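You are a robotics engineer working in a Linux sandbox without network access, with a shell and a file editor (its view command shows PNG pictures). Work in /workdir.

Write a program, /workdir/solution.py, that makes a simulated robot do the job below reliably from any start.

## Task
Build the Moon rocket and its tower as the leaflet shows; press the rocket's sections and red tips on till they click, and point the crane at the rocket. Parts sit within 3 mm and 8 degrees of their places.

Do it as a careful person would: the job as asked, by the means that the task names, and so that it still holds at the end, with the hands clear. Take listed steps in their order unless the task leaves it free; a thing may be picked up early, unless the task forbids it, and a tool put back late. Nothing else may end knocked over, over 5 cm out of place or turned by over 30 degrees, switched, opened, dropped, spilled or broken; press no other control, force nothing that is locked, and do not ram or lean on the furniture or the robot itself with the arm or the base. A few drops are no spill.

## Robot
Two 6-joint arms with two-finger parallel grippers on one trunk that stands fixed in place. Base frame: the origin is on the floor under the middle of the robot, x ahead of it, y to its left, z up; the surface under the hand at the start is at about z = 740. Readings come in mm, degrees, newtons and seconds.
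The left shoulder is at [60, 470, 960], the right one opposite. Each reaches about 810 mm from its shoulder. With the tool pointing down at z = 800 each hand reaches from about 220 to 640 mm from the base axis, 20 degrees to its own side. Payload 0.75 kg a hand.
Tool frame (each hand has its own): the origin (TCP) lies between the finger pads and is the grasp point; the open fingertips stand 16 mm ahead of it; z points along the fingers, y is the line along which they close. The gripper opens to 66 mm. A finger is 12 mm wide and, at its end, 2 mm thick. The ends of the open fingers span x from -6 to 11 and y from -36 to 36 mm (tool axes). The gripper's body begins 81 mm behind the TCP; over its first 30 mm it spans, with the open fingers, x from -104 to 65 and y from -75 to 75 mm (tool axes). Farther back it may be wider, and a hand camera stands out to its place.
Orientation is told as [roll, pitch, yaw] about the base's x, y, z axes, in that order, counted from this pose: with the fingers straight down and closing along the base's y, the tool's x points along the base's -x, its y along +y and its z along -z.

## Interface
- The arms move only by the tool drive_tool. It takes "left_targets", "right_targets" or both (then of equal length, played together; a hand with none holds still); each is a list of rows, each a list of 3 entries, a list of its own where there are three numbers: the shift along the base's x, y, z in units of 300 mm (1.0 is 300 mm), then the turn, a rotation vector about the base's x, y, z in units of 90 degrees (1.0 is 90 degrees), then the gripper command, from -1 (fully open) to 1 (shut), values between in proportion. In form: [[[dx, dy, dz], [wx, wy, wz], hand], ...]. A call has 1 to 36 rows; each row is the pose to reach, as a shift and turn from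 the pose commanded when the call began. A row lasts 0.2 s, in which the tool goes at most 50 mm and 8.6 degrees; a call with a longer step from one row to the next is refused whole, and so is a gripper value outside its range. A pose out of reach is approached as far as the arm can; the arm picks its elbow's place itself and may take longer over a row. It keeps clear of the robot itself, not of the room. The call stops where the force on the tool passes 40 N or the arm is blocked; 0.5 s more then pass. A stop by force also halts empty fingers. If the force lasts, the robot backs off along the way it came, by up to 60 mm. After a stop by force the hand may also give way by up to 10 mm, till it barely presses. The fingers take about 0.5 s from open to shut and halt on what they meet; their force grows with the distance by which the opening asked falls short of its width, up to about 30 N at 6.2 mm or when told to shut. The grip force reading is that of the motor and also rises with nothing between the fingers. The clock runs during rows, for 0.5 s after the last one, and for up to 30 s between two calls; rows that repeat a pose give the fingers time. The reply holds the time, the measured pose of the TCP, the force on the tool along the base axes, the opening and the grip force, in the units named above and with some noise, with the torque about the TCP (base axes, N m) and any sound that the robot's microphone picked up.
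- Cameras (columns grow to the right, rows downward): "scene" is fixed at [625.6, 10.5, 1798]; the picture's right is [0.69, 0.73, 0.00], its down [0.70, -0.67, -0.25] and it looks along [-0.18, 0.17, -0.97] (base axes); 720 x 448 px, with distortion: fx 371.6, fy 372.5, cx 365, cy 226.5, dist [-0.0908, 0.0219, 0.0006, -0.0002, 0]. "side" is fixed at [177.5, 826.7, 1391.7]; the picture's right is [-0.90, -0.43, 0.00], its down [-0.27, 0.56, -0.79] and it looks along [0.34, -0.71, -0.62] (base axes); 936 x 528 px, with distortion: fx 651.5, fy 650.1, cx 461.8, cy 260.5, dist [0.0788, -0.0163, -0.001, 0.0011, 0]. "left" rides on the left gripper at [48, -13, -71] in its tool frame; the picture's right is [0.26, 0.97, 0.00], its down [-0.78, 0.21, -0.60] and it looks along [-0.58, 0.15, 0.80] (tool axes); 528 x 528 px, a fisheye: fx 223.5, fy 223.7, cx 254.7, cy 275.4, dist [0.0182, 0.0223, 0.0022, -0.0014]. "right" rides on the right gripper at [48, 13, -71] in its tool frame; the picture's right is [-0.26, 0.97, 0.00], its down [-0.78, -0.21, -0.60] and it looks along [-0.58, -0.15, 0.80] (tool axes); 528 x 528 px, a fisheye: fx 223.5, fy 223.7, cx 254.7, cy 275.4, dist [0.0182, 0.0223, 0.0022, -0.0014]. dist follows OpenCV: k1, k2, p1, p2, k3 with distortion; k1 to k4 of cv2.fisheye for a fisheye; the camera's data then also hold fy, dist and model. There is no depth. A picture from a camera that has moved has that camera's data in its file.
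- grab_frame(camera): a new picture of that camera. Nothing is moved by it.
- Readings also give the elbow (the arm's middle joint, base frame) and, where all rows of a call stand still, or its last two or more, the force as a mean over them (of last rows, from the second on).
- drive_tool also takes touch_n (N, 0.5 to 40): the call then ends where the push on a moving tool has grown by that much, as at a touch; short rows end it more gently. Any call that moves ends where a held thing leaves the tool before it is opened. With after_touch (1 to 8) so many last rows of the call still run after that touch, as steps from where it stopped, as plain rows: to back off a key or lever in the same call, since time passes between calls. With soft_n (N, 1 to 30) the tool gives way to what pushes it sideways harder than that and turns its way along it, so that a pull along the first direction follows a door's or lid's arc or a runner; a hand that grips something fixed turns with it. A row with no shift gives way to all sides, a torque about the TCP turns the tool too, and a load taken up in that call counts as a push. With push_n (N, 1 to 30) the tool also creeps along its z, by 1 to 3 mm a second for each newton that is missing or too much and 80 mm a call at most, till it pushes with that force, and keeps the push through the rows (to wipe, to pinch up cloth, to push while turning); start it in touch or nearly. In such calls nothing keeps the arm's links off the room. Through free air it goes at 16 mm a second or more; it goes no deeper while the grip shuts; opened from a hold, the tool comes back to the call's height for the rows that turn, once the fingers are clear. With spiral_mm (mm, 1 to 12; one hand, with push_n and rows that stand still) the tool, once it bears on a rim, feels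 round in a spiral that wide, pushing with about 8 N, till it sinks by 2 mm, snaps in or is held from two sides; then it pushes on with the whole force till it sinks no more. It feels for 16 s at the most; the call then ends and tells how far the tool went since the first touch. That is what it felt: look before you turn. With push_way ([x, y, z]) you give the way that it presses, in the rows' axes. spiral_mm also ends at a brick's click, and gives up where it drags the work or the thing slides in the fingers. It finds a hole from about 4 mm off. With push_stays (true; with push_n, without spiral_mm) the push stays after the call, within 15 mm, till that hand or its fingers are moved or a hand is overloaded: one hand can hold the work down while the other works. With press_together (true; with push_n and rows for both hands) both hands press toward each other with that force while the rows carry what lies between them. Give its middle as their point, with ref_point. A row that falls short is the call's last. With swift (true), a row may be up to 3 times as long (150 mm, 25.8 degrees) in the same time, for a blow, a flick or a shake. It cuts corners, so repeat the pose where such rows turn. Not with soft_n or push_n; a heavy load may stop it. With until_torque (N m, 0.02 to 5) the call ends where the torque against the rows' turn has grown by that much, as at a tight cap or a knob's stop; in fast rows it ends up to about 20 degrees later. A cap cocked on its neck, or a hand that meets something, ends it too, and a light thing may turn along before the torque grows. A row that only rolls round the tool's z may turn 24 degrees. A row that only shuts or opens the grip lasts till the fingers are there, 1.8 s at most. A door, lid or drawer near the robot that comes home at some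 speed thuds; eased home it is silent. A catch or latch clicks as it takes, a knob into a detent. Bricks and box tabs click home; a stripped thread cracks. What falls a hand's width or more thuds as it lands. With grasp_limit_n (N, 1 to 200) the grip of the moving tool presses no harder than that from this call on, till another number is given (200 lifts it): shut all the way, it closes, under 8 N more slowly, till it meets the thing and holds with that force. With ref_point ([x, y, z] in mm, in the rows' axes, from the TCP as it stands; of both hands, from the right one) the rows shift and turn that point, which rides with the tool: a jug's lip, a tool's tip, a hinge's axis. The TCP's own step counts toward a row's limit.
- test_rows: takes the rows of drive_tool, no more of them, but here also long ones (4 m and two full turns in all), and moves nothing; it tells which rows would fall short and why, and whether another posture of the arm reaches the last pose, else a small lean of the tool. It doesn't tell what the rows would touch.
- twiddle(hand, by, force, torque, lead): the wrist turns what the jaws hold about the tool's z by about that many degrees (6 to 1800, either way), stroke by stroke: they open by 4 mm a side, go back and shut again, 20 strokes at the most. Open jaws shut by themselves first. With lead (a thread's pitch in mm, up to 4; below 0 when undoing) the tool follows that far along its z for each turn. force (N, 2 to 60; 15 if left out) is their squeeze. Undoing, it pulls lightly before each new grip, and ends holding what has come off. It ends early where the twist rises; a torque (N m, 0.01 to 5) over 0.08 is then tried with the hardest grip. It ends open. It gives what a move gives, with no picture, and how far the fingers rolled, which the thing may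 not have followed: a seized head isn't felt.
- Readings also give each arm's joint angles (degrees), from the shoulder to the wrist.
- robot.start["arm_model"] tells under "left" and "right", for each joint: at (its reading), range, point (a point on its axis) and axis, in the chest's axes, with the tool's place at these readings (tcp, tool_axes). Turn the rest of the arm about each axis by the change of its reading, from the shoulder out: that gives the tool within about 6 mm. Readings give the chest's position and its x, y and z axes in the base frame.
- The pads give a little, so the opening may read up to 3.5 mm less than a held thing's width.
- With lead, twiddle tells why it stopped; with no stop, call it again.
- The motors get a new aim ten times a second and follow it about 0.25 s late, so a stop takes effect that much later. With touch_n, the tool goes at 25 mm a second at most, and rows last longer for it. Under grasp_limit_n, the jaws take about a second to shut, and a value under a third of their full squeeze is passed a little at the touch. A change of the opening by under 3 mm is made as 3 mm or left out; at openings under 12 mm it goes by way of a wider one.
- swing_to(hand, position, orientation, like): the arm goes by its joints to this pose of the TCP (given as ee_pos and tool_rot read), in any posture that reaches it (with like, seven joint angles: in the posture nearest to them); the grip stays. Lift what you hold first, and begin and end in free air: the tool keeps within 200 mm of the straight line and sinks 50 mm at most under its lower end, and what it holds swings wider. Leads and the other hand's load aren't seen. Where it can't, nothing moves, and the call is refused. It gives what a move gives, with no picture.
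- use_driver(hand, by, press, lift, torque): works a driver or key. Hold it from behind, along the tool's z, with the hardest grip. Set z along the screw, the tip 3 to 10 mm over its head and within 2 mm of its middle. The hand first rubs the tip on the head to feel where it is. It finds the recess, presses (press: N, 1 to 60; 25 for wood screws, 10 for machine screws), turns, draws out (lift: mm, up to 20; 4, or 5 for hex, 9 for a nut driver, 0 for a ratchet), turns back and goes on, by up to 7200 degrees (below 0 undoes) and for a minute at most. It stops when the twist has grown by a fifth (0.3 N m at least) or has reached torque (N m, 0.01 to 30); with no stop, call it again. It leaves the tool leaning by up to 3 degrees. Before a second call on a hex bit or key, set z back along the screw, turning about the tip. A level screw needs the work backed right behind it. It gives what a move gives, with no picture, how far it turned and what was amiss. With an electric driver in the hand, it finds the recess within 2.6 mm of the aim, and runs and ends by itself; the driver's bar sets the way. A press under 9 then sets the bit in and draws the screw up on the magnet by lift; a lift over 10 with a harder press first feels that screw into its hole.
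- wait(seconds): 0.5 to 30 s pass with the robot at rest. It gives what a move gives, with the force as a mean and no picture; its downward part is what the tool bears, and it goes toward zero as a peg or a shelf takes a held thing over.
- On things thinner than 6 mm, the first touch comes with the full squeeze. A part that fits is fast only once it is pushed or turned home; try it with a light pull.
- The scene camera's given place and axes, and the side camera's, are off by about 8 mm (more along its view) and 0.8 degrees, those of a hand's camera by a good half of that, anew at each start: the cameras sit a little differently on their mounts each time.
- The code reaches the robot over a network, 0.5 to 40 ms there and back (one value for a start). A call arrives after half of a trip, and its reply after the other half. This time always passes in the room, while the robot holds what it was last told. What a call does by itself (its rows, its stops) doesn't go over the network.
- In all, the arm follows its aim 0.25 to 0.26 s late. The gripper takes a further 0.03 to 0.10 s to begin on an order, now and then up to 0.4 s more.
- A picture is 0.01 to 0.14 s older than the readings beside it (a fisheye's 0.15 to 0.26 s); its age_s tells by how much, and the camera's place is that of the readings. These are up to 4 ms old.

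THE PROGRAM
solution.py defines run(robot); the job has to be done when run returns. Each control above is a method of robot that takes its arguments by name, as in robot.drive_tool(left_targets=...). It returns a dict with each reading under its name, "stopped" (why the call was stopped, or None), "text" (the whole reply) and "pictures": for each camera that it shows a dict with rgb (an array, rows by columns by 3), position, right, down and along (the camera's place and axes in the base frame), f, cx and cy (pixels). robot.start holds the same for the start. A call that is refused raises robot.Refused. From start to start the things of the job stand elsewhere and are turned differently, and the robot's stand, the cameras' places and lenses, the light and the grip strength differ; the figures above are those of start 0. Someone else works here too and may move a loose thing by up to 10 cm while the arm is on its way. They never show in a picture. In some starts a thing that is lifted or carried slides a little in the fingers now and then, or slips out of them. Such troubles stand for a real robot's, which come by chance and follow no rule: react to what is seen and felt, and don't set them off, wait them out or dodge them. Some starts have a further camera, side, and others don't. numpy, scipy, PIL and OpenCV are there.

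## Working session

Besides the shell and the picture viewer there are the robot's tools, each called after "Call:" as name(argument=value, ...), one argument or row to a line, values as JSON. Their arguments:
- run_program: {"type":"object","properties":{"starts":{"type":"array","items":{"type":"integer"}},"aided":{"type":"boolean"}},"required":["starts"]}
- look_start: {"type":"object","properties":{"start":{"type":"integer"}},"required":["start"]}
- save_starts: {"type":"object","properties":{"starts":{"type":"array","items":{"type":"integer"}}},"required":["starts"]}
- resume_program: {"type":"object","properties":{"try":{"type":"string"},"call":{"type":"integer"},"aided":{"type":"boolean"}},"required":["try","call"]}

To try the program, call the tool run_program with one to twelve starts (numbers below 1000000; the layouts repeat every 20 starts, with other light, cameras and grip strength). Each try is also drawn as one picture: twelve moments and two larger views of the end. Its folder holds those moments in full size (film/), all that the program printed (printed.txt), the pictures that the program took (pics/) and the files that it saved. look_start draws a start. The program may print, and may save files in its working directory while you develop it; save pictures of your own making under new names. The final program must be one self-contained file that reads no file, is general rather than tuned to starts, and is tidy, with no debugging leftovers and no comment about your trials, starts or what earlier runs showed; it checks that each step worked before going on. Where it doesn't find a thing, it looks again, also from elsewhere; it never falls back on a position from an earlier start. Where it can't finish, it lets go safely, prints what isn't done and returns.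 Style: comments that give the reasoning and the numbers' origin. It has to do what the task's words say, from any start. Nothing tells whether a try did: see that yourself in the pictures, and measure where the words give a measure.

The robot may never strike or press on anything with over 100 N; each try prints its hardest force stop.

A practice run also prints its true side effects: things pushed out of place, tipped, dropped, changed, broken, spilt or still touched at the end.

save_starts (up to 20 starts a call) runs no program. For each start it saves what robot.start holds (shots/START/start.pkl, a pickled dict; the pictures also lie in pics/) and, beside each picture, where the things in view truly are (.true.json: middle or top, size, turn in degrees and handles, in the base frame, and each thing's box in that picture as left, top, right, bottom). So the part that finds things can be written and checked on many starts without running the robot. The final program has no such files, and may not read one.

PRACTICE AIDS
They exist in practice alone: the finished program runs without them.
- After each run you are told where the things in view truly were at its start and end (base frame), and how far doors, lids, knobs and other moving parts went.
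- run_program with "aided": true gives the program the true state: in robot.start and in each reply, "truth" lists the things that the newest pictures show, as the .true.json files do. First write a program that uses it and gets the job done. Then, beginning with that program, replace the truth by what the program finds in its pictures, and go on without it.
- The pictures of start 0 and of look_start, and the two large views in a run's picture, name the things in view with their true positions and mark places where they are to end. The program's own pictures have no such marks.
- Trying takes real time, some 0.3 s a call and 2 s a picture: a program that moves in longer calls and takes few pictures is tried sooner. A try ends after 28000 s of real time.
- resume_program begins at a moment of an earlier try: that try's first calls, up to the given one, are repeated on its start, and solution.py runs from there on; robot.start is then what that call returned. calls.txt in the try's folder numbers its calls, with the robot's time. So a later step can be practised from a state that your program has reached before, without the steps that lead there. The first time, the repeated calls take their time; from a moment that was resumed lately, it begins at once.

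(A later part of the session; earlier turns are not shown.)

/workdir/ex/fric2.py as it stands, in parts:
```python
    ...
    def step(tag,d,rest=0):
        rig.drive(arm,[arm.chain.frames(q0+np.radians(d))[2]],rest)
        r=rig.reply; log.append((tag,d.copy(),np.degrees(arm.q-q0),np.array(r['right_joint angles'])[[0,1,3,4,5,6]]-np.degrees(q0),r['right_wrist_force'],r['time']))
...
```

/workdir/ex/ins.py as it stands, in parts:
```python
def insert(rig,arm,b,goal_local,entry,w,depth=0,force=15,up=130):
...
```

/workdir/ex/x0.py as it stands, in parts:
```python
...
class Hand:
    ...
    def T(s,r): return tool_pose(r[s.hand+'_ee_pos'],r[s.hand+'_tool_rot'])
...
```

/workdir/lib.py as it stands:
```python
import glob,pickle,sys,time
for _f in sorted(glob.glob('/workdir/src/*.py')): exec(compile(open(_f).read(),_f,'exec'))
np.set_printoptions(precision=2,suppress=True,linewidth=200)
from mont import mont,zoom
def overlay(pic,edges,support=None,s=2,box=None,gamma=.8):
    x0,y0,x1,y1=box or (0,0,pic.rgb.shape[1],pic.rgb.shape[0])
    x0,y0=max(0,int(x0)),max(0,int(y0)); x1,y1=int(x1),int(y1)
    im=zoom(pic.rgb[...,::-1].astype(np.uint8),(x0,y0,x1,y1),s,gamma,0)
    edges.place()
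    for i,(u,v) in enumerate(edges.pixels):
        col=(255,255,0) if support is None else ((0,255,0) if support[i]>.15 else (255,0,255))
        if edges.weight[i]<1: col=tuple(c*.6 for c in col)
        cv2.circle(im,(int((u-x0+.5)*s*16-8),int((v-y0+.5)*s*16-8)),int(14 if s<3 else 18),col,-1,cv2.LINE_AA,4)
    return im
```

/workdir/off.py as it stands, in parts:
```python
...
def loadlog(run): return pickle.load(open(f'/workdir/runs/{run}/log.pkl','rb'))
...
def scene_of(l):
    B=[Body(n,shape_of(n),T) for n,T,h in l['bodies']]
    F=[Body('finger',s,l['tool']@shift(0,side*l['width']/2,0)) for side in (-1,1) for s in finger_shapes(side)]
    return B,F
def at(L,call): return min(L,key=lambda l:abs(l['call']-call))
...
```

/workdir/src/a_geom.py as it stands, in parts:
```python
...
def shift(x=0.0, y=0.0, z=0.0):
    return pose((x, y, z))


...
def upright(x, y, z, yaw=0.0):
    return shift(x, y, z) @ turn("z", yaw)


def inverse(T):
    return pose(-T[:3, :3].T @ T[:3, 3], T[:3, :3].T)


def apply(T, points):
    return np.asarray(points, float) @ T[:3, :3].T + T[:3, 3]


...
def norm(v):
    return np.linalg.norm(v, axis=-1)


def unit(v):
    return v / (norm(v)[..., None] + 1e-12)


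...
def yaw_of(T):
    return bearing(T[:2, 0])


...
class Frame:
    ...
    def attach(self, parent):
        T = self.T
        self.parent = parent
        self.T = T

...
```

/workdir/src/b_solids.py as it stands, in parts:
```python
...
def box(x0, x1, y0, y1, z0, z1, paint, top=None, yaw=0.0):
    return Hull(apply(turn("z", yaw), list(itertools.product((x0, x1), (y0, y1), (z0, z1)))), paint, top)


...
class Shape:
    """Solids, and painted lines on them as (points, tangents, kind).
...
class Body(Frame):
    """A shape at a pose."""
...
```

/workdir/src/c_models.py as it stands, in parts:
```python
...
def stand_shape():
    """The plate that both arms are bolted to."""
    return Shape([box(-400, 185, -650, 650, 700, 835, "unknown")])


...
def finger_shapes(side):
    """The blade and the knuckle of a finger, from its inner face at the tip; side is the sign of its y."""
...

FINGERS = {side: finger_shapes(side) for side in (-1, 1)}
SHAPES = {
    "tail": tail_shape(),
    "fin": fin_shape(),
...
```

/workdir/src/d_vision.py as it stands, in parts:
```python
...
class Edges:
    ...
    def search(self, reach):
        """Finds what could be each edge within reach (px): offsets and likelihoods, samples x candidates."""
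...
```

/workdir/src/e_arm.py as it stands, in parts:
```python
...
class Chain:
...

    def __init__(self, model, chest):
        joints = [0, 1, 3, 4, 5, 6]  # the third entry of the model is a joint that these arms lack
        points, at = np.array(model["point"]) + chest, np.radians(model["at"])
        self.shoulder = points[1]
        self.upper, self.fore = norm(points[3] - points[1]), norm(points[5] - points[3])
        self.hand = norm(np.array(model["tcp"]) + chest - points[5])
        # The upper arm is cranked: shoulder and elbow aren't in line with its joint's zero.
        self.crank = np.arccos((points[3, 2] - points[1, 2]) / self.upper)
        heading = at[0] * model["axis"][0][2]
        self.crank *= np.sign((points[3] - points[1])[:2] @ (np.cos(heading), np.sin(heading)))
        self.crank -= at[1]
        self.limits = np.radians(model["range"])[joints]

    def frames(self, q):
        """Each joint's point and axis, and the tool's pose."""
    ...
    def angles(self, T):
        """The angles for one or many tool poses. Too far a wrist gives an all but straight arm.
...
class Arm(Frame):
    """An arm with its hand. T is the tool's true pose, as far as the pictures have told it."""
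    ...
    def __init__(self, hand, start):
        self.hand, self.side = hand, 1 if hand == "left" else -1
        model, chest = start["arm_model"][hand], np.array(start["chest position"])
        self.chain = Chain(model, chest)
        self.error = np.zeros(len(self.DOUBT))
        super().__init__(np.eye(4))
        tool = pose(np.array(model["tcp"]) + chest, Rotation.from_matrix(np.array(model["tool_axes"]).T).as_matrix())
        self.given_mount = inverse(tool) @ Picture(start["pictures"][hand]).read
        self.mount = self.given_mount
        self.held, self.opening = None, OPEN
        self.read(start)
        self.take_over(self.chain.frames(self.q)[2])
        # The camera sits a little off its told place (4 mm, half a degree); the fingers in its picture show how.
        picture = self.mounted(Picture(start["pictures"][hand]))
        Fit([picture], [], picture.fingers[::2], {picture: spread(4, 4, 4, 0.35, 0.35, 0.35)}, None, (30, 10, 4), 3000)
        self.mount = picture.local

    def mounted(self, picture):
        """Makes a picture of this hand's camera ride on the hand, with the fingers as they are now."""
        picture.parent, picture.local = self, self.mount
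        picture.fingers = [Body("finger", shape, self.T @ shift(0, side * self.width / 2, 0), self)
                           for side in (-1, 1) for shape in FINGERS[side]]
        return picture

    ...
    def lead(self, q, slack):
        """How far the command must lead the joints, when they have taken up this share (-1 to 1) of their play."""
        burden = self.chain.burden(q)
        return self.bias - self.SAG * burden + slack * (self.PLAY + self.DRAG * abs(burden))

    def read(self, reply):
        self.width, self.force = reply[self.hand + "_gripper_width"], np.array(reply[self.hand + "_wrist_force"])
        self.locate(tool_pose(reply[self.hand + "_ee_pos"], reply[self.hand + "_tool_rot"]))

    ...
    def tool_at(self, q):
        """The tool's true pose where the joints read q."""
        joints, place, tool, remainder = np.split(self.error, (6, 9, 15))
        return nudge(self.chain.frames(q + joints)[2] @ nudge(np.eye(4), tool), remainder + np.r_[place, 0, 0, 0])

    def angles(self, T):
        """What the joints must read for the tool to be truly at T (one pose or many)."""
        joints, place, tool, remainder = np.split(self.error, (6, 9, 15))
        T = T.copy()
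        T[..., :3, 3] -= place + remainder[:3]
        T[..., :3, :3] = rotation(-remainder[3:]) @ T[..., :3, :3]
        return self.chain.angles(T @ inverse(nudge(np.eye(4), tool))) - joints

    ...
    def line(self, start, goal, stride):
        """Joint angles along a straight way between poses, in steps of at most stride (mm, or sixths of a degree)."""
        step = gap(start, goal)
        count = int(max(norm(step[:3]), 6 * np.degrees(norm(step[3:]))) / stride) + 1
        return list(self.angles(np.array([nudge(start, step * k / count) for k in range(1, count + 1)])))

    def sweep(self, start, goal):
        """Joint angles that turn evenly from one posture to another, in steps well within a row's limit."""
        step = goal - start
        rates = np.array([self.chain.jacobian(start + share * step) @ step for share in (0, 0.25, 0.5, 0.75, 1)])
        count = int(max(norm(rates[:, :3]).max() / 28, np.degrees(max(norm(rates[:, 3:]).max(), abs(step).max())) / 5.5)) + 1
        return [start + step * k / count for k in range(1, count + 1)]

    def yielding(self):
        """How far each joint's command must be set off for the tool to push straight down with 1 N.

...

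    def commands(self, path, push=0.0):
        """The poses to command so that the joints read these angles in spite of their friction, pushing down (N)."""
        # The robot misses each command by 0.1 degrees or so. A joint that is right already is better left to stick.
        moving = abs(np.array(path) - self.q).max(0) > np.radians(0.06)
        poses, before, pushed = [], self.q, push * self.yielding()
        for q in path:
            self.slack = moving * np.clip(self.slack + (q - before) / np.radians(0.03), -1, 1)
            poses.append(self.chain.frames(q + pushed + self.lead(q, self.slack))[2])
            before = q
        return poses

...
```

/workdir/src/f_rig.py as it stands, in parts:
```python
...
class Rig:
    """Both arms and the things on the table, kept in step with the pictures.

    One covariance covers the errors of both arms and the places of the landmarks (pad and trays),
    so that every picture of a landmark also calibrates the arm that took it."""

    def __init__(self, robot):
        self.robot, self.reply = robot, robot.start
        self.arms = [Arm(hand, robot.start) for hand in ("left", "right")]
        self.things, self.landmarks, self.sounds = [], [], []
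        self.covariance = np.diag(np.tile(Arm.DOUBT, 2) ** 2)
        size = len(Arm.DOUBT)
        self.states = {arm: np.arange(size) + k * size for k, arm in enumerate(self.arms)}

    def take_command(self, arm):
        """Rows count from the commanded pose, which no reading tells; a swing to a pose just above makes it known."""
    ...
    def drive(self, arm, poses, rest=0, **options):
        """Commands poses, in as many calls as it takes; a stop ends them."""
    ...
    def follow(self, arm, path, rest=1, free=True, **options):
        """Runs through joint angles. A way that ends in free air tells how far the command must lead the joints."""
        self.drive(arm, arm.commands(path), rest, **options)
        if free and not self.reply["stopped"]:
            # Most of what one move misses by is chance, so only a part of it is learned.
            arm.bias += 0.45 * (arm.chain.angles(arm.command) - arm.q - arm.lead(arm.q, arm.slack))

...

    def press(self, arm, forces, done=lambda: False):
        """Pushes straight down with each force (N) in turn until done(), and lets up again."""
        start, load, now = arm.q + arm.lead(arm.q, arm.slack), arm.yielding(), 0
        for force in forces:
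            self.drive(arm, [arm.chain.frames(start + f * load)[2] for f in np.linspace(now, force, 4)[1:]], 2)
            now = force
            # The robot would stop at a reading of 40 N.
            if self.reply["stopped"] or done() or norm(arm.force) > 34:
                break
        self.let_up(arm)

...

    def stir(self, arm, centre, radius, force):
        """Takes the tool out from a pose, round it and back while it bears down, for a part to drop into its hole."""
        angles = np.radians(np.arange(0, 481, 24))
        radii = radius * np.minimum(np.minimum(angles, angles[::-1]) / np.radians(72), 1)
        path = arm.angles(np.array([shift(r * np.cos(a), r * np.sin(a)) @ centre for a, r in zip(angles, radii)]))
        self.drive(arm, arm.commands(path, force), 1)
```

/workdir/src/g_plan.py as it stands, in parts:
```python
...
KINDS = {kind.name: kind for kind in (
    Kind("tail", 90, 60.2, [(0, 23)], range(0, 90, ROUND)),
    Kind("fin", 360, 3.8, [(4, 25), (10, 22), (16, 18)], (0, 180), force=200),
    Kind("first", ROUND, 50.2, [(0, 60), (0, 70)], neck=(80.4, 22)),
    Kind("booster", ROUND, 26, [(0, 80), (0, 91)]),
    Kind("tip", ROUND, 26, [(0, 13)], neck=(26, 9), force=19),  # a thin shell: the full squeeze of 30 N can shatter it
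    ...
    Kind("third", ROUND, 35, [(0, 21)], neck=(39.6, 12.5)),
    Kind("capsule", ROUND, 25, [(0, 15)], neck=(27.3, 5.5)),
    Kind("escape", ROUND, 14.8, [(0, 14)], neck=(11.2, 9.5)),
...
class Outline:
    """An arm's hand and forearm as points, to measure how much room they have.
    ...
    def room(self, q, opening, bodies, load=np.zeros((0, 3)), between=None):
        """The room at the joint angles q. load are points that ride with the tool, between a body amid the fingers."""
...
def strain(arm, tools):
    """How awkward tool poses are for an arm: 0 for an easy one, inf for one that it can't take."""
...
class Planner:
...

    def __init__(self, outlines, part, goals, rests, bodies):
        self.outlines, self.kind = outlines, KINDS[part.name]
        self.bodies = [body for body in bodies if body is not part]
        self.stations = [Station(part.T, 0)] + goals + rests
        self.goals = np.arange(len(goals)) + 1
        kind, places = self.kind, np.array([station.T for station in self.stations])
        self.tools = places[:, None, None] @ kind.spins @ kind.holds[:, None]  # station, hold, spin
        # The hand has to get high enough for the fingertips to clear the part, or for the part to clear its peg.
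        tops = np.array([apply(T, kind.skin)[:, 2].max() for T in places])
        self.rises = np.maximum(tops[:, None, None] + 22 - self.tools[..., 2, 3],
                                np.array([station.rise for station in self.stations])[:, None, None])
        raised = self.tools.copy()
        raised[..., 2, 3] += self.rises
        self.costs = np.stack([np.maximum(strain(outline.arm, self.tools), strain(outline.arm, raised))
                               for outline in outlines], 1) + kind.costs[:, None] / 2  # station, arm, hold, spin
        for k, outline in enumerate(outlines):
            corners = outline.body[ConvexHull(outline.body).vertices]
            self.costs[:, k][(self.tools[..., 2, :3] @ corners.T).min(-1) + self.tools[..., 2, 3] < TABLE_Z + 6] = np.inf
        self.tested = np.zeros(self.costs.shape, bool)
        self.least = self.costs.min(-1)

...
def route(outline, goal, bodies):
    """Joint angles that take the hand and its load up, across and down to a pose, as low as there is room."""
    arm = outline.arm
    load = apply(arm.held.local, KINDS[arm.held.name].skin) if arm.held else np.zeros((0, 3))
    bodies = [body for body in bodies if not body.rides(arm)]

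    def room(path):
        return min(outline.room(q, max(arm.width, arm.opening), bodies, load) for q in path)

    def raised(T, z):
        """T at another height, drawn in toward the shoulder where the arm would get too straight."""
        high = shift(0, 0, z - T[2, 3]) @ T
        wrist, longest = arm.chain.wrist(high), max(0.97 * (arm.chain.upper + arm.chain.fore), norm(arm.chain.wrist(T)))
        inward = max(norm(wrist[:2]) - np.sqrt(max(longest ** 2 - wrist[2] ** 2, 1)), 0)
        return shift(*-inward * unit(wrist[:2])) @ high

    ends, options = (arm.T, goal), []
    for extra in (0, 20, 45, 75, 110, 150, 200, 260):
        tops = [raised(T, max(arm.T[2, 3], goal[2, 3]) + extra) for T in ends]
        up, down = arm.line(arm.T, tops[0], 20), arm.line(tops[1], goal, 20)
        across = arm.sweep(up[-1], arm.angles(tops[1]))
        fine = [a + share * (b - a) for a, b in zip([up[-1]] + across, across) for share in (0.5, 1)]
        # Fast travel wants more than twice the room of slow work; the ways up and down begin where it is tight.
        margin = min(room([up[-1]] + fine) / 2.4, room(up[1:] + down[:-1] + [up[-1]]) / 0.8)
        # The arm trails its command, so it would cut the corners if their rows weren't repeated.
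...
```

```bash
cd /workdir && awk '/TAKE escape/{f=1} /TAKE tower/{f=0} f' runs/016_start21/log.txt | cut -c1-190 | head -34
```

```text
 506   925 TAKE escape [ 306. -278.  744.] lean 0 right tilt -34 grip [ 0.  0. 14.] to escape tower
 507   931  travel right [ 309. -274.  824.] [-1.  -0.1 -0.5] q [ 39.  31. 101.  -2.  83.  -3.] bias [-0.   0.1 -0.1 -0.   0.1 -0.1]
 508   931   look b 0.36/118 MOVED[ 2.8 -1.4  0.4] p 0.63/11 arm [0.3 0.1 0.3] | escape 0.88/28 [-3.4  0.8  0.   0.   0.   0. ]  
 509   933   move [1.  0.  0.2]  F [-3.9 -1.5  1. ]
 510   933   look b 0.39/140 arm [ 0.2  0.1 -0.7] | escape 0.83/38 [0.4 0.  0.  0.  0.  0. ]  
 511   935   move [ 0.9 -0.3  0.8]  F [-3.4 -2.7  0.8]
 512   935   look b 0.53/135 arm [ 0.1  0.1 -0.4] | escape 0.87/51 [ 0.3 -0.1  0.   0.   0.  -0. ]  
 513   937   grip 0 -> 13.7 19.8 [1.6 0.9 0.1]
 514   939   move [ 0.1 -0.3  0.1]  F [ 4.1  1.9 -2.9]
 515   939   look b 0.50/146 arm [-0.  -0.   0.2] | escape 0.89/58 [-0.6  0.1 -1.4  0.  -0.5  0. ]  
 515   939  MOUNT
 517   951  travel right [ 374.   32. 1066.] [-0.4  0.7 -0.3] q [ 55.  25.  60.  10.  62. 161.] bias [ 0.   0.  -0.1 -0.1  0.2  0. ]
 518   951   look g 0.95/156 p 0.98/124 arm [ 1.2  1.3 -0.2] | escape 0.81/51 [ 0.7  0.2 -0.9  0.1  0.4  0. ] | capsule 1.00/9 [ 0.3 -0.1 -0.   0.   0.  -0. ] part [ 1.1  0.7 31.8 -0.1  0.2 
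 519   953   move [-0.  -0.5 -0.7] part [-0.1 -0.5  9.9 -0.3  0.1  0.1] F [4.3 6.3 1. ]
 520   953   look g 0.92/158 p 0.98/136 arm [ 0.   0.2 -0.3] | escape 0.83/51 [ 0.2 -0.   0.   0.1  0.6  0. ] | capsule 0.92/19 [ 0.2  0.  -0.   0.   0.  -0. ] part [ 0.3 -1.5  9.1  0.2 -0.1
 521   954   move [-0.4 -0.3 -0.4] part [-0.5 -0.3  9.6 -0.1 -0.   0.3] F [-4.2 -5.5 -1.3]
 522   956   move [0.6 0.1 1.4] part [ 0.6  0.1  5.   0.  -0.1 -0.3] F [2.5 3.  2.1]
 523   957     pressing part [ 1.  -0.2  3.4  0.  -0.1 -0.7] F [2.9 2.5 4.4] w 13.7
 524   959   pressed [4, 8] part [ 1.5 -0.5  4.3  0.  -0.1 -0.9] F [ 1.6  0.6 -0.9]
 525   960   move [-0.1 -0.4 -4.3] part [-0.1 -0.4  8.2 -0.1  0.1 -0.4] F [-2.8 -3.7 -2.1]
 526   960   look g 0.95/159 p 0.97/136 arm [-0.2  0.4 -0.1] | escape 0.80/47 [ 0.2  0.  -0.3  0.1  0.4  0. ] | capsule 0.87/17 [ 0.   0.3 -0.   0.   0.   0. ] part [ 0.2 -1.6  7.8  0.3  0. 
 527   962   move [-0.4 -0.3  0.1] part [-0.4 -0.3 10.2  0.1 -0.1 -0.3] F [-2.8 -4.4 -1.2]
 528   963   move [ 0.1 -0.1  1.1] part [ 0.2 -0.1  4.7 -0.  -0.2 -0.2] F [1.  0.8 1.4]
 529   965     pressing part [ 0.1  0.4  3.6  0.1 -0.  -0.1] F [1.4 1.6 6.1] w 13.7
 530   966     pressing part [-0.3 -0.3  3.4 -0.1  0.1 -0. ] F [0.8 0.2 9.8] w 13.7
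 531   968   pressed [4, 8] part [-0.3  0.2  4.5  0.1  0.1 -0.1] F [2.  1.1 2. ]
 532   973   stir 1 part [-0.6 -0.1  3.6 -0.4  0.1 -0.1] F [2.8 5.7 5. ]
 533   975     pressing part [-1.3 -1.6  3.6 -0.7  0.3 -0. ] F [1.4 2.  5.8] w 13.7
 534   976   pressed [8] part [-1.9 -2.6  4.  -1.   0.3  0. ] F [-0.7 -1.2 -0.3]
 535   981   stir 1.8 part [-1.2 -1.1  3.7 -0.3  0.2 -0. ] F [3.4 5.2 4.8]
 536   983     pressing part [-2.5 -2.2  3.6 -0.5  0.4 -0. ] F [0.8 3.5 6.1] w 13.7
 537   985   pressed [8] part [-2.2 -2.5  4.3 -0.5  0.2 -0. ] F [ 1.4  2.7 -0.2]
 538   986   move [-0.3 -0.3 -0. ] part [-0.3 -0.3 12.6 -0.1  0.   0. ] F [-3.7 -5.7 -2.3]
 539   986   look g 0.97/154 b 0.90/11 p 0.97/140 arm [ 0.3 -0.2 -0.2] | escape 0.86/43 [-0.  -0.1 -0.1  0.1 -0.1  0.1] | capsule 0.78/18 [-0.1 -0.2  0.   0.   0.  -0. ] part [ 0.3 -2.  12.1
```

```bash
cd /workdir && cat > /tmp/h.py <<'E'
import re,sys
for run in sys.argv[1:]:
    print('==',run); cur=None
    for l in open(f'runs/{run}/log.txt'):
        if 'TAKE' in l:
            if cur: print(cur)
            cur=l.split()[3]+': '
        elif cur is None: continue
        elif 'heard' in l: cur+=' <%s> '%re.search(r'heard[^\']*',l).group(0)[6:30]
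        elif 'PUSH_ON' in l: cur+=' SH '
        elif 'stir' in l: cur+='s'
        elif 'pressing' in l:
            m=re.search(r'part \[([^\]]*)\] F \[([^\]]*)\]',l)
            if m and len(cur)<230:
                p=[float(x) for x in m.group(1).split()]; F=[float(x) for x in m.group(2).split()]
                cur+=' %.1f@%d'%(p[2],F[2])
    print(cur)
E
python /tmp/h.py 016_start21 016_start22 016_start25 | grep -v -E "^(fin|tail|booster): *$"
```

```text
== 016_start21
tail:  4.6@2 0.1@1
fin:  26.3@0 0.6@9 0.5@13
fin:  30.2@3 0.7@7 0.7@12 0.6@18 0.6@20
fin:  36.1@9 28.7@2 2.3@9 2.3@12 2.3@18 2.3@24
fin:  1.4@10 1.1@14 1.1@20 1.0@25
first:  2.7@5 2.6@13 < snap>  1.3@17
booster:  7.5@0 3.9@1 -0.7@5
booster:  5.0@0 -0.5@4
tip: 
tip:  4.3@5 3.1@11 < snap>  0.2@16
tip:  0.3@10 -1.9@16 -2.1@20 -2.1@24 -2.8@26 SH  < snap> 
ring:  4.1@2 2.3@9 2.1@14 0.7@18 -0.9@21 -1.0@25 -1.0@29 -1.0@32 SH  < snap> 
second:  3.4@4 3.0@12 2.6@17 < snap>  1.7@20
third:  2.2@1 1.7@13 < snap>  0.8@17
capsule:  6.5@7 5.9@9 6.0@7 6.0@11s 6.4@7s 6.3@5 4.0@2 -0.4@6 -0.5@11 -1.7@14 -5.3@18 SH 
capsule:  7.2@2 2.9@3 2.9@9 2.6@15 < snap, pop>  1.0@18
escape:  3.4@4 3.6@6 3.4@9s 3.6@5s 3.6@6 3.7@5 3.5@10s 3.6@6s 3.4@6 3.5@6 3.1@9s 3.3@6s 3.5@6s 3.4@7 3.4@4 3.5@5s 3.0@6s 3.2@7s 3.2@7 2.9@11 < snap>  0.6@12
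tower:  2.8@2 0.3@5
tower:  2.2@2 1.9@5 1.5@9 1.4@17 1.4@21
crane:  -0.9@3
crane:  6.3@1 0.4@3
== 016_start22
tail:  4.5@1 1.3@2 0.2@7
fin:  0.5@8 -0.3@10
fin:  31.0@2 30.6@1 0.1@4
fin:  34.5@7 34.2@9 34.4@9 34.0@10s 33.6@8s 22.8@3 1.4@10 1.0@11 0.3@18
fin:  0.7@8 0.7@12 0.6@17 0.5@22
first:  2.7@3 2.4@13 2.0@18 < snap>  1.2@23
booster:  6.2@1 0.6@2 -0.6@10
booster:  4.4@1 -1.1@3
tip:  0.7@3 0.1@11 < snap>  -1.1@15
tip:  1.1@5 0.2@12 -1.3@15 -3.9@19 SH  < snap> 
ring:  3.3@5 2.9@11 2.6@16 < snap>  1.3@19
second:  11.1@4 10.9@11 10.9@5 10.7@7s 3.1@5 3.2@5 3.1@11 3.0@14 3.0@18 < snap, pop>  1.9@23 < snap> 
third:  1.4@11 1.2@17 < snap, pop>  0.5@20
capsule:  1.7@4 1.5@11 < snap>  0.5@17
escape:  1.8@2 1.9@12 < snap>  0.9@16
tower:  5.7@2 1.2@7 1.2@11 1.2@13 1.4@19
tower:  2.8@1 2.0@5 1.7@10 1.3@15 1.4@22
crane:  1.1@4 1.4@8 1.4@10
crane:  6.3@1 < thud>  1.0@1 0.7@3 0.7@8 0.6@13
== 016_start25
tail:  5.8@1 5.6@1s -0.4@2 -0.6@4
fin:  34.4@7 34.2@11 26.9@1 0.3@7
fin:  25.2@2 1.5@8 1.5@14 1.5@19 1.5@24
fin:  32.0@1 28.6@2 0.9@3 0.6@8 0.6@12 0.4@14
fin:  1.1@8 1.0@10 0.7@13
fin:  28.3@2 0.2@7
first:  1.2@9 < snap>  0.2@14
booster:  4.3@1 -0.3@2
booster:  -1.0@6
booster:  0.1@5
tip:  1.0@3 -0.4@12 -1.4@16 < snap>  -2.7@20
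tip:  3.8@5 0.6@11 0.1@17 -0.1@21 -0.3@27 -0.5@30 -0.6@34 SH  < snap> 
ring:  3.0@2 2.5@14 2.4@19 < snap>  0.9@22
second:  5.2@0 2.4@8 2.5@9 2.3@15 < snap, pop>  0.7@18 < snap> 
third:  5.0@0 1.8@4 1.6@11 1.4@16 < snap, pop>  0.3@20
capsule:  4.7@1 2.0@4 2.0@10 2.0@14 < snap>  0.9@18
escape:  5.2@2 2.2@3 2.0@9 < snap>  1.3@13
tower: 
tower: 
tower: 
tower: 
tower: 
tower: 
tower: 
tower: 
```

```bash
cd /workdir; cat off.py | head -70; awk '/TAKE tower/{c++} c==1' runs/016_start25/log.txt | cut -c1-170 | head -40; grep -h "held thing" runs/016_start2*/log.txt | head -3
```

```text
from lib import *
def loadlog(run): return pickle.load(open(f'/workdir/runs/{run}/log.pkl','rb'))
def pic(l): p=Picture(l['pic']); p.T=l['T']; return p
def rect(p,T,x0,x1,z0,z1,s=5,face=True,gamma=.7,grid=10,y=0,plan=False):
    """picture on the plane through T's z axis that faces the camera (or its xz plane)"""
    if face: e=apply(inverse(T),p.T[:3,3]); T=T@turn('z',bearing(e)+90)
    X,Z=np.meshgrid(np.arange(x0,x1,1/s),np.arange(z1,z0,-1/s))
    uv=p.project(apply(T,np.stack([X,Z,X*0+y] if plan else [X,X*0+y,Z],-1))).astype(np.float32)
    im=cv2.remap(p.rgb[...,::-1],uv[...,0],uv[...,1],cv2.INTER_CUBIC); im=(255*np.clip(im/255,0,1)**gamma).astype(np.uint8)
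    for x in range(-(-x0//grid)*grid,x1,grid):
        u=int((x-x0)*s); cv2.putText(im,str(x),(u-8,10),0,.35,(0,255,255))
        for z in range(-(-z0//grid)*grid,z1,grid): cv2.drawMarker(im,(u,int((z1-z)*s)),(255,255,0),0,4)
    for z in range(-(-z0//grid)*grid,z1,grid): cv2.putText(im,str(z),(0,int((z1-z)*s)+3),0,.35,(0,255,255))
    return im
import json
def loadrun(run):
    """log entries with their pictures (matched by the camera's position, in order)"""
    L=pickle.load(open(f'/workdir/runs/{run}/log.pkl','rb'))
    J=[(f,json.load(open(f))) for f in sorted(glob.glob(f'/workdir/runs/{run}/pics/*.json'),key=lambda f:int(f.split('/')[-1].split('_')[0])) if not f.endswith('true.json')]
    J=[(f,j) for f,j in J if 'position' in j and ('left' in f.split('/')[-1] or 'right' in f.split('/')[-1])]; k=0
    for l in L:
        for i in list(range(k,len(J)))+list(range(k)):
            if norm(np.array(J[i][1]['position'])-l['pic']['position'])<.06: l['file']=J[i][0][:-5]+'.png'; k=i; break
        else: l['file']=None
    return L
def getpic(l):
    p=Picture({**l['pic'],'rgb':cv2.imread(l['file'])[...,::-1]}); p.T=l['T']; return p
def shape_of(n): return SHAPES[n] if n in SHAPES else pad_shape() if n=='pad' else tray_shape(n.split()[0])
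def scene_of(l):
    B=[Body(n,shape_of(n),T) for n,T,h in l['bodies']]
    F=[Body('finger',s,l['tool']@shift(0,side*l['width']/2,0)) for side in (-1,1) for s in finger_shapes(side)]
    return B,F
def at(L,call): return min(L,key=lambda l:abs(l['call']-call))
def crop(p,E,body,sup=None,size=420,m=25,plain=False):
    px=p.project(apply(body.T,np.vstack([s.corners for s in body.shape.solids]))); c=(px.min(0)+px.max(0))/2; r=int((px.max(0)-px.min(0)).max()/2+m)
    x0,y0=int(np.clip(c[0]-r,0,max(0,528-2*r))),int(np.clip(c[1]-r,0,max(0,528-2*r))); s=size/(2*r)
    im=cv2.resize((255*(p.rgb[y0:y0+2*r,x0:x0+2*r,::-1]/255)**.8).astype(np.uint8),(size,size),interpolation=cv2.INTER_CUBIC)
    if E is not None and not plain:
        E.place()
        for i,(u,v) in enumerate(E.pixels):
            col=(255,255,0) if sup is None else ((0,255,0) if sup[i]>.15 else (255,0,255))
            if E.weight[i]<1: col=tuple(c*.6 for c in col)
            cv2.circle(im,(int((u-x0+.5)*s*16-8),int((v-y0+.5)*s*16-8)),20,col,-1,cv2.LINE_AA,4)
    return im
def grid(ims,n,f='v/a.png'):
    ims=list(ims); ims+=[ims[0]*0]*(-len(ims)%n)
    cv2.imwrite('/workdir/'+f,np.vstack([np.hstack(ims[i:i+n]) for i in range(0,len(ims),n)]))
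def load(f): return Picture({**json.load(open(f[:-4]+'.json')),'rgb':cv2.imread(f)[...,::-1]})
def gmap(v,n):
    g=v.gain[PAINT[n]].reshape(v.size); return (np.dstack([np.maximum(-g,0)*.6,np.maximum(g,0),np.maximum(g,0)])*255).astype(np.uint8)
def show(L,call,names=None,size=528):
    l=at(L,call); p=getpic(l); B,F=scene_of(l); p.fingers=F
    W=[b for b in B if names is None or any(b.name.startswith(n) for n in names)]
    E=Edges(p,B,W); sup=agreement(E.search(3),np.zeros(len(E.owner)),0.7)[1]
    im=overlay(p,E,sup,s=size/528) if size!=528 else overlay(p,E,sup,s=1)
    cv2.putText(im,str(l['call']),(4,14),0,.5,(0,255,255)); return im
def showc(L,call,name,near=None,size=380,m=25,plain=False,also=()):
    l=at(L,call); p=getpic(l); B,F=scene_of(l); p.fingers=F
    C=[b for b in B if b.name==name]; b=min(C,key=lambda b:norm(b.T[:2,3]-(l['tool'][:2,3] if near is None else near)))
    E=Edges(p,B,[b]+[x for x in B if x.name in also]); sup=agreement(E.search(3),np.zeros(len(E.owner)),0.7)[1] if len(E.owner) else None
    im=crop(p,E,b,sup,size,m,plain); cv2.putText(im,str(l['call']),(4,14),0,.5,(0,255,255)); return im
 513   960 TAKE tower [ 537. -386.  744.] lean 0 right tilt 12 grip [ 0.  0. 80.] to [314.  37. 740.]
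 514   968  travel right [ 538. -386.  903.] [ 0.6  0.4 -0.8] q [10. 22. 91. -1. 56. 11.] bias [ 0.   0.   0.  -0.  -0.1  0.1]
 515   968   look b 0.90/117 arm [0.2 0.  0.2] | tower 0.76/119 [ 0.1 -0.5  0.   0.   0.   0.4]  
 516   970   move [ 1.4 -0.1  0.2]  F [0.4 0.6 0.6]
 517   970   look b 0.92/114 arm [ 0.  -0.1  0.1] | tower 0.82/195 [-0.   0.1  0.   0.   0.  -0.2]  
 518   973   move [ 0.7 -0.5  1.1]  F [ 0.2 -0.7  2. ]
 519   973   look b 0.91/117 arm [ 0.1  0.  -0.3] | tower 0.87/246 [-0.1  0.   0.   0.   0.   0.4]  
 520   974   grip 0 -> 25.9 26.2 [-0.1 -0.2 -0. ]
 521   976   move [-1.5 -0.2 -1.4]  F [-0.9 -0.2 -3.5]
 522   976   look b 0.92/116 arm [-0.1 -0.1 -0.1] | tower 0.83/249 [-0.   0.1 -0.4 -0.1  0.   0. ]  
 522   976  SET_DOWN
 522       MISHAP there is no room on the way
 522   976  PUT_AWAY
 522   976  SET_DOWN
 523   980  travel right [ 539. -386.  856.] [-1.  -1.2 -0.5] q [10. 26. 94. -2. 49. 11.] bias [ 0.   0.1 -0.2  0.2  0.2 -0. ]
 524   980   look b 0.90/115 arm [-0. -0. -0.] | tower 0.81/245 [-0.6 -0.1  0.2  0.1 -0.3 -0.1]  
 525   981   move [0.9 0.7 0.3]  F [ 1.2 -0.7  1.3]
 526   983   move [1.2 0.7 2.3]  F [-1.   0.   5.3]
 527   984     pressing  F [-1.8 -0.4  4.2] w 25.9
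 528   986   pressed [2, 5, 8]  F [-3.8 -1.1  0.2]
 529   988   grip 42.4 -> 41.9 0.0 [ 0.1 -0.3  0. ]
 530   991   move [ 1.  -1.  -0.3]  F [ 0.   0.2 -3. ]
 531   991   look b 0.90/118 arm [0.1 0.1 0.2] | tower 0.82/193 [-0.3  0.2  0.   0.   0.   0.2]  
 305         !! ['stopped in row 6 (left hand): the held thing left the tool; the commanded pose is now the measured one']
 470         !! ['stopped in row 5 (right hand): the held thing left the tool; the commanded pose is now the measured one']
```

```bash
cd /workdir && cat tplan.py; cat truth.py | head -40
```

```text
from lib import *
from truth import things
KEY={'tail section':'tail','red tail fin':'fin','first stage':'first','strap-on booster':'booster','black interstage ring':'ring','second stage':'second','third stage':'third','silver capsule':'capsule','tower section':'tower','yellow crane':'crane'}
def world(i,rng):
    TT=things(i); g=lambda n:[t for t in TT if n in t['name']]
    tr=g('pad')[0]; pad=Body('pad',pad_shape(),upright(*tr['centre'][:2],740,tr['yaw']))
    a=g('first')[0]; b=g('second')[0]
    trays=[Body('green',tray_shape('green'),upright(*a['centre'][:2],740,a['yaw']+90)@shift(-92,-62)),Body('blue',tray_shape('blue'),upright(*b['centre'][:2],740,b['yaw']+90)@shift(-92,-62))]
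    parts=[]
    rel={'tail':[(0,66,-90)],'fin':[(x,y,-90) for x in(-108,-67) for y in(48,-48)],'first':[(92,62,0)],'booster':[(95,-13,0),(95,-73,0)],'tip':[(3,-13,0),(3,-73,0)],
         'ring':[(-92,62,0)],'second':[(92,62,0)],'third':[(0,70,0)],'capsule':[(-92,-12,0)],'escape':[(-92,-76,0)],'tower':[(95,-15,0),(95,-75,0)]}
    for k,l in rel.items():
        for x,y,yaw in l: parts.append(Body(k,SHAPES[k],trays[k not in('tail','fin','first','booster','tip')].T@upright(x,y,4,yaw)))
    c=g('crane'); parts.append(Body('crane',SHAPES['crane'],upright(*c[0]['centre'][:2],744,c[0]['yaw'])))
    t=[p for p in parts if p.name=='tip'][rng.integers(2)]; t.T=t.T@upright(0,0,13,rng.uniform(0,360))@turn('y',95)@shift(0,0,-13)
    return pad,trays,parts
if __name__=='__main__':
  for i in map(int,sys.argv[1:]):
    s=pickle.load(open(f'shots/{i}/start.pkl','rb')); arms=[Arm(h,s) for h in('left','right')]; O=[Outline(a) for a in arms]
    pad,trays,parts=world(i,np.random.default_rng(i)); loose=list(parts); out=[]; t0=time.time()
    for group in leaflet_steps():
        for _ in group:
            todo=[st for st in group if st.part is None]; k=KINDS[todo[0].name]
            c=[p for p in loose if p.name==k.name]; c=[p for p in c if lean_of(p.T)>30] or c
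            goals=[Station((st.base.part if st.base else pad).T@st.local,st.entry+8,st) for st in todo]
            R=[]
            for p in c[:2]:
                rests=resting_places([pad]+trays,[x for x in [pad]+parts if x is not p],k)
                P=Planner(O,p,goals,rests,[pad]+trays+parts); R.append((*P.plan(),p,P))
            cost,leg,p,P=min(R,key=lambda r:r[0])
            if leg is None: out.append(k.name+':FAIL'); st=todo[0]
            else:
                st=P.stations[P.series[-1][0]].step
                out.append('%s:%.1f'%(k.name[:4],cost-4)+''.join('%s%+d'%('LR'[a],round(bearing([-k.holds[h][2,2],(k.holds[h][:3,2]@np.cross(k.holds[h][:3,1],(0,0,1)))]))) for _,a,h,_ in P.series[::2])+('' if P.tested.sum()<300 else '#%d'%P.tested.sum()))
            st.part=p; p.T=(st.base.part if st.base else pad).T@st.local; loose.remove(p)
    print(i,'%.0fs'%(time.time()-t0),' '.join(out),flush=True)
import json,glob
def things(i):
    T={}
    for f in glob.glob(f'/workdir/shots/{i}/pics/*.true.json'):
        for t in json.load(open(f))['things']:
            T[(t['name'],tuple(t['centre']))]=t
    return [T[k] for k in sorted(T)]
```

```bash
cd /workdir && export OMP_NUM_THREADS=1 && cat lib.py | head -20 && cat > /tmp/r.py <<'E'
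import sys; sys.path.insert(0,'/workdir')
from off import *
L=loadlog('016_start25'); l=at(L,522); B,F=scene_of(l)
s=pickle.load(open('shots/5/start.pkl','rb')); arm=Arm('right',s); O=Outline(arm)
arm.q=arm.chain.angles(l['tool']); arm.T=l['tool']; arm.width=26; arm.opening=0
held=[b for b,(n,T,h) in zip(B,l['bodies']) if h][0]; held.attach(arm); arm.held=held
for b in B: print(b.name,b.T[:3,3].round(),round(yaw_of(b.T)))
load=apply(held.local,KINDS['tower'].skin); bodies=[b for b in B if b is not held]+[Body('stand',stand_shape(),np.eye(4))]
for yaw in range(0,360,30):
    goal=upright(314,37,765,yaw)@inverse(held.local)
    c=strain(arm,goal)
    if c<8:
        print(yaw,c.round(1),np.degrees(arm.angles(goal)).round(),[round(O.room(arm.angles(shift(0,0,h)@goal),26,bodies,load),1) for h in (-22,0,30,60,100,150,200,260)], route(O,goal,bodies) is not None)
E
python /tmp/r.py
```

```text
import glob,pickle,sys,time
for _f in sorted(glob.glob('/workdir/src/*.py')): exec(compile(open(_f).read(),_f,'exec'))
np.set_printoptions(precision=2,suppress=True,linewidth=200)
from mont import mont,zoom
def overlay(pic,edges,support=None,s=2,box=None,gamma=.8):
    x0,y0,x1,y1=box or (0,0,pic.rgb.shape[1],pic.rgb.shape[0])
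    x0,y0=max(0,int(x0)),max(0,int(y0)); x1,y1=int(x1),int(y1)
    im=zoom(pic.rgb[...,::-1].astype(np.uint8),(x0,y0,x1,y1),s,gamma,0)
    edges.place()
    for i,(u,v) in enumerate(edges.pixels):
        col=(255,255,0) if support is None else ((0,255,0) if support[i]>.15 else (255,0,255))
        if edges.weight[i]<1: col=tuple(c*.6 for c in col)
        cv2.circle(im,(int((u-x0+.5)*s*16-8),int((v-y0+.5)*s*16-8)),int(14 if s<3 else 18),col,-1,cv2.LINE_AA,4)
    return im
green tray [437. 245. 740.] -177
blue tray [ 441. -312.  740.] 0
pad [412. -45. 740.] -120
first [392. -79. 795.] -75
second [392. -79. 892.] -75
tail [392. -80. 761.] -75
tower [ 535. -388.  763.] 0
tower [ 537. -326.  744.] 2
booster [ 370. -118.  762.] -120
booster [414. -41. 762.] -120
ring [392. -79. 876.] -75
third [392. -80. 949.] -75
crane [ 437. -325.  744.] -90
tip [ 370. -118.  861.] -120
tip [414. -41. 861.] -120
fin [382. -40. 761.] 105
fin [432. -69. 761.] 15
fin [ 403. -120.  761.] -75
fin [353. -90. 761.] -165
capsule [392. -79. 988.] -75
escape [ 392.  -79. 1016.] -75
0 0.1 [ 67.  47.  57. -12.  72.  70.] [np.float64(0.6), np.float64(2.4), np.float64(2.8), np.float64(2.8), np.float64(2.9), np.float64(3.9), np.float64(23.4), np.float64(24.9)] False
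30 0.0 [66. 43. 65. -8. 63. 39.] [np.float64(0.6), np.float64(2.0), np.float64(2.3), np.float64(2.4), np.float64(2.5), np.float64(3.7), np.float64(23.6), np.float64(25.1)] False
60 0.0 [64. 41. 67. -1. 59.  4.] [np.float64(0.6), np.float64(1.4), np.float64(1.7), np.float64(1.9), np.float64(2.1), np.float64(2.9), np.float64(24.8), np.float64(25.2)] False
90 0.0 [ 61.  42.  66.   6.  61. -31.] [np.float64(0.6), np.float64(1.9), np.float64(3.0), np.float64(3.7), np.float64(18.2), np.float64(21.5), np.float64(23.8), np.float64(25.1)] False
120 0.1 [ 60.  46.  60.  11.  69. -64.] [np.float64(0.6), np.float64(2.0), np.float64(2.4), np.float64(2.5), np.float64(2.6), np.float64(3.0), np.float64(23.5), np.float64(24.9)] False
150 0.5 [ 59.  51.  49.  12.  80. -93.] [np.float64(0.6), np.float64(1.9), np.float64(2.2), np.float64(2.4), np.float64(2.5), np.float64(2.6), np.float64(23.2), np.float64(24.6)] True
180 1.9 [  60.   58.   35.   10.   92. -120.] [np.float64(0.6), np.float64(1.5), np.float64(1.8), np.float64(2.0), np.float64(2.1), np.float64(2.4), np.float64(10.0), np.float64(24.4)] True
300 2.5 [ 67.  61.  31. -10.  96. 126.] [np.float64(0.6), np.float64(1.3), np.float64(1.4), np.float64(1.5), np.float64(1.6), np.float64(20.7), np.float64(22.9), np.float64(24.3)] True
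330 0.7 [ 67.  53.  46. -12.  83.  99.] [np.float64(0.6), np.float64(1.7), np.float64(1.9), np.float64(2.1), np.float64(2.7), np.float64(21.1), np.float64(23.1), np.float64(24.6)] True
```

```bash
cd /workdir && cp -r src old/src_016 && python - <<'E'
import re
def sub(f,a,b,n=1):
    s=open('src/'+f).read(); assert s.count(a)>=1,(f,a); assert n!=1 or s.count(a)==1,(f,a,s.count(a)); open('src/'+f,'w').write(s.replace(a,b))

# ---- gripper rail
sub('c_models.py','''FINGERS = {side: finger_shapes(side) for side in (-1, 1)}
''','''FINGERS = {side: finger_shapes(side) for side in (-1, 1)}
RAIL = Shape([box(-35, 20, -80, 80, -103, -74, "hand")])  # what the fingers slide on
''')
sub('e_arm.py','picture.fingers[::2]','picture.fingers[:4:2]')
sub('e_arm.py','''for side in (-1, 1) for shape in FINGERS[side]]
''','''for side in (-1, 1) for shape in FINGERS[side]] + [Body("rail", RAIL, self.T, self)]
''')
# ---- lead without bias
sub('e_arm.py','return self.bias - self.SAG * burden + slack','return -self.SAG * burden + slack')
sub('e_arm.py','poses.append(self.chain.frames(q + pushed + self.lead(q, self.slack))[2])','poses.append(self.chain.frames(q + pushed + self.bias + self.lead(q, self.slack))[2])')
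sub('f_rig.py','arm.bias += 0.45 * (arm.chain.angles(arm.command) - arm.q - arm.lead(arm.q, arm.slack))',
 'arm.bias += 0.45 * (arm.chain.angles(arm.command) - arm.q - arm.lead(arm.q, arm.slack) - arm.bias)')
s=open('src/f_rig.py').read()
a=s.index('    def press('); b=s.index('    def stir(')
s=s[:a]+'''    def bear(self, arm, line, force):
        """Commands the hand onto the upright through a pose, at its present height, pushing down with a force (N)."""
        q = arm.angles(shift(0, 0, arm.T[2, 3] - line[2, 3]) @ line)
        steps = np.linspace(arm.chain.angles(arm.command), q + arm.lead(q, 0) + force * arm.yielding(), 4)[1:]
        self.drive(arm, [arm.chain.frames(step)[2] for step in steps], 1)

    def press(self, arm, line, most, done):
        """Pushes down along the upright through a pose, harder and harder up to most (N) or until done(), and lets up.

        As the push changes, the joints' friction lets the hand stray by some mm, and the stack leans with it.
        A click then jerks the stack and unlatches a joint below, so each stray is made up for before the next step."""
        trim, force = np.zeros(2), 0

        def push():
            self.bear(arm, shift(*trim) @ line, force)
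            stray = (arm.T - line)[:2, 3]
            trim[:] = np.clip(trim - 0.8 * stray, -self.TRIM, self.TRIM)
            return norm(stray)

        # The robot would stop at a reading of 40 N.
        while force < most and not done() and norm(arm.force) < 34:
            force += 4
            for _ in range(3):
                if push() < 0.7 or done():
                    break
        while force > 0:
            trim *= max(force - 8, 0) / force
            force = max(force - 8, 0)
            push()

'''+s[b:]
s=s.replace('''so that every picture of a landmark also calibrates the arm that took it."""
''','''so that every picture of a landmark also calibrates the arm that took it."""

    TRIM = 3.5  # mm; the arm is as stiff as 4 N/mm along its length, and its friction holds back up to about 10 N
''')
open('src/f_rig.py','w').write(s)

# ---- route
s=open('src/g_plan.py').read()
a=s.index('    ends, options = (arm.T, goal), []')
s=s[:a]+'''    ends, options = (arm.T, goal), [(0.3, None)]
    way = unit(goal[:2, 3] - arm.T[:2, 3])
    for aside, extra in itertools.product((0, 130, -130, 240, -240), (0, 20, 45, 75, 110, 150, 200, 260, 320)):
        tops = [raised(T, max(arm.T[2, 3], goal[2, 3]) + extra) for T in ends]
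        up, down = arm.line(arm.T, tops[0], 20), arm.line(tops[1], goal, 20)
        corners = [up[-1], arm.angles(tops[1])]
        if aside:
            middle = shift(-aside * way[1], aside * way[0]) @ arm.tool_at(np.mean(corners, 0))
            if strain(arm, middle) > 6:
                continue
            corners.insert(1, arm.angles(middle))
        if extra and not np.all((arm.chain.limits[:, 0] < corners) & (corners < arm.chain.limits[:, 1])):
            continue
        # The arm trails its command, so it would cut the corners if their rows weren't repeated.
        across = [q for start, end in zip(corners, corners[1:]) for q in [start] + arm.sweep(start, end)]
        fine = across + [(a + b) / 2 for a, b in zip(across, across[1:])]
        # Fast travel wants more than twice the room of slow work; the ways up and down begin where it is tight.
        options.append((min(room(fine) / 2.4, room(up[1:] + down[:-1] + across[:1]) / 0.8), up + across + across[-1:] + down))
        if options[-1][0] >= 1 or (aside and max(margin for margin, _ in options) > 0.6):
            break
    return max(options, key=lambda option: option[0])[1]
'''
s=s.replace('up, across and down to a pose, as low as there is room."""','up, across and down to a pose, or None.\n\n    The way is as low as there is room for; where going over things won\'t do, it leads round them."""')
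s=s.replace('''        def __init__''','''        def __init__''')
s=s.replace('''    def __init__(self, outlines, part, goals, rests, bodies):
''','''    def __init__(self, outlines, part, goals, rests, bodies, chance=0.0):
        """chance adds so much at random to the costs, lest a series that has failed be tried over and over."""
''')
s=s.replace('''        for k, outline in enumerate(outlines):
            corners''','''        self.costs += chance * np.random.default_rng().random(self.costs.shape[:3])[..., None]
        for k, outline in enumerate(outlines):
            corners''')
s=s.replace('neck=(27.3, 5.5)','neck=(21, 15)')
open('src/g_plan.py','w').write(s)
E
export OMP_NUM_THREADS=1; time python /tmp/r.py | tail -9 | sed 's/np.float64//g'; (python tplan.py 0 1 2 3 4 5 6 7 8 9 > /tmp/p1.txt &  python tplan.py 10 11 12 13 14 15 16 17 18 19 > /tmp/p2.txt; wait); cat /tmp/p1.txt /tmp/p2.txt | sed -E 's/ [a-z]+:[0-2]\.[0-9][LR][-+][0-9]+//g'
```

```text
0 0.1 [ 67.  47.  57. -12.  72.  70.] [(0.6), (2.4), (2.8), (2.8), (2.9), (3.9), (23.4), (24.9)] True
30 0.0 [66. 43. 65. -8. 63. 39.] [(0.6), (2.0), (2.3), (2.4), (2.5), (3.7), (23.6), (25.1)] True
60 0.0 [64. 41. 67. -1. 59.  4.] [(0.6), (1.4), (1.7), (1.9), (2.1), (2.9), (24.8), (25.2)] True
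90 0.0 [ 61.  42.  66.   6.  61. -31.] [(0.6), (1.9), (3.0), (3.7), (18.2), (21.5), (23.8), (25.1)] True
120 0.1 [ 60.  46.  60.  11.  69. -64.] [(0.6), (2.0), (2.4), (2.5), (2.6), (3.0), (23.5), (24.9)] True
150 0.5 [ 59.  51.  49.  12.  80. -93.] [(0.6), (1.9), (2.2), (2.4), (2.5), (2.6), (23.2), (24.6)] True
180 1.9 [  60.   58.   35.   10.   92. -120.] [(0.6), (1.5), (1.8), (2.0), (2.1), (2.4), (10.0), (24.4)] True
300 2.5 [ 67.  61.  31. -10.  96. 126.] [(0.6), (1.3), (1.4), (1.5), (1.6), (20.7), (22.9), (24.3)] True
330 0.7 [ 67.  53.  46. -12.  83.  99.] [(0.6), (1.7), (1.9), (2.1), (2.7), (21.1), (23.1), (24.6)] True
0 6s fin:6.2L+12 fin:FAIL seco:5.4R-43L+24 esca:4.3R+0L+34 towe:3.2R+75 cran:4.3R+12L+24
1 4s cran:6.3R-12L+34
2 5s cran:5.3R+0L+34
3 5s fin:3.7L-24 fin:4.1L+0R+0
4 6s crane:FAIL
5 6s fin:3.1L+34 fin:4.1L+0R+12 fin:4.2L+0R+12 boos:4.0L+0R+12 towe:4.7R+12L-34
6 4s
7 7s fin:4.1L+0R+0 fin:4.1L+0R+0 fin:4.5L+0R+24 boos:4.0L+12R+0 tip:4.0L+0R+0 towe:4.8R+12L-34 towe:4.4R+0L+34 cran:5.3R+43
8 5s seco:6.0R-43L+24 caps:4.1R+54 esca:4.3R+0L+34 towe:4.9R+24L+43 towe:4.9R+34L+34 cran:9.8R+0L+43
9 7s towe:5.0R+0L+34 towe:4.5R+0L+34 cran:7.6R-34L+34
10 5s esca:4.0R+0L+12
11 4s cran:4.1R+0L+0
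12 4s towe:4.4R+0L+0 towe:4.2R+0L+24 cran:4.6R+0L+24
13 5s cran:4.3R+0L+24
14 4s esca:4.0R+0L+12
15 7s fin:4.1L+34 boos:4.4L+0R+24
16 5s tip:3.8L-75 cran:5.1R-12L+34
17 5s fin:4.1L+0R+12 fin:4.3L-12R+12 boos:4.3L+0R+12 tip:3.7L+34
18 6s towe:4.9R+0L+43 towe:4.2R+75 cran:5.9R-12L+34
19 4s fin:4.3L-24L+12 towe:4.3R+0L+24 towe:4.1R+0L+0 cran:4.3R+0L+24
real	0m15.729s
user	0m15.619s
sys	0m0.098s
```

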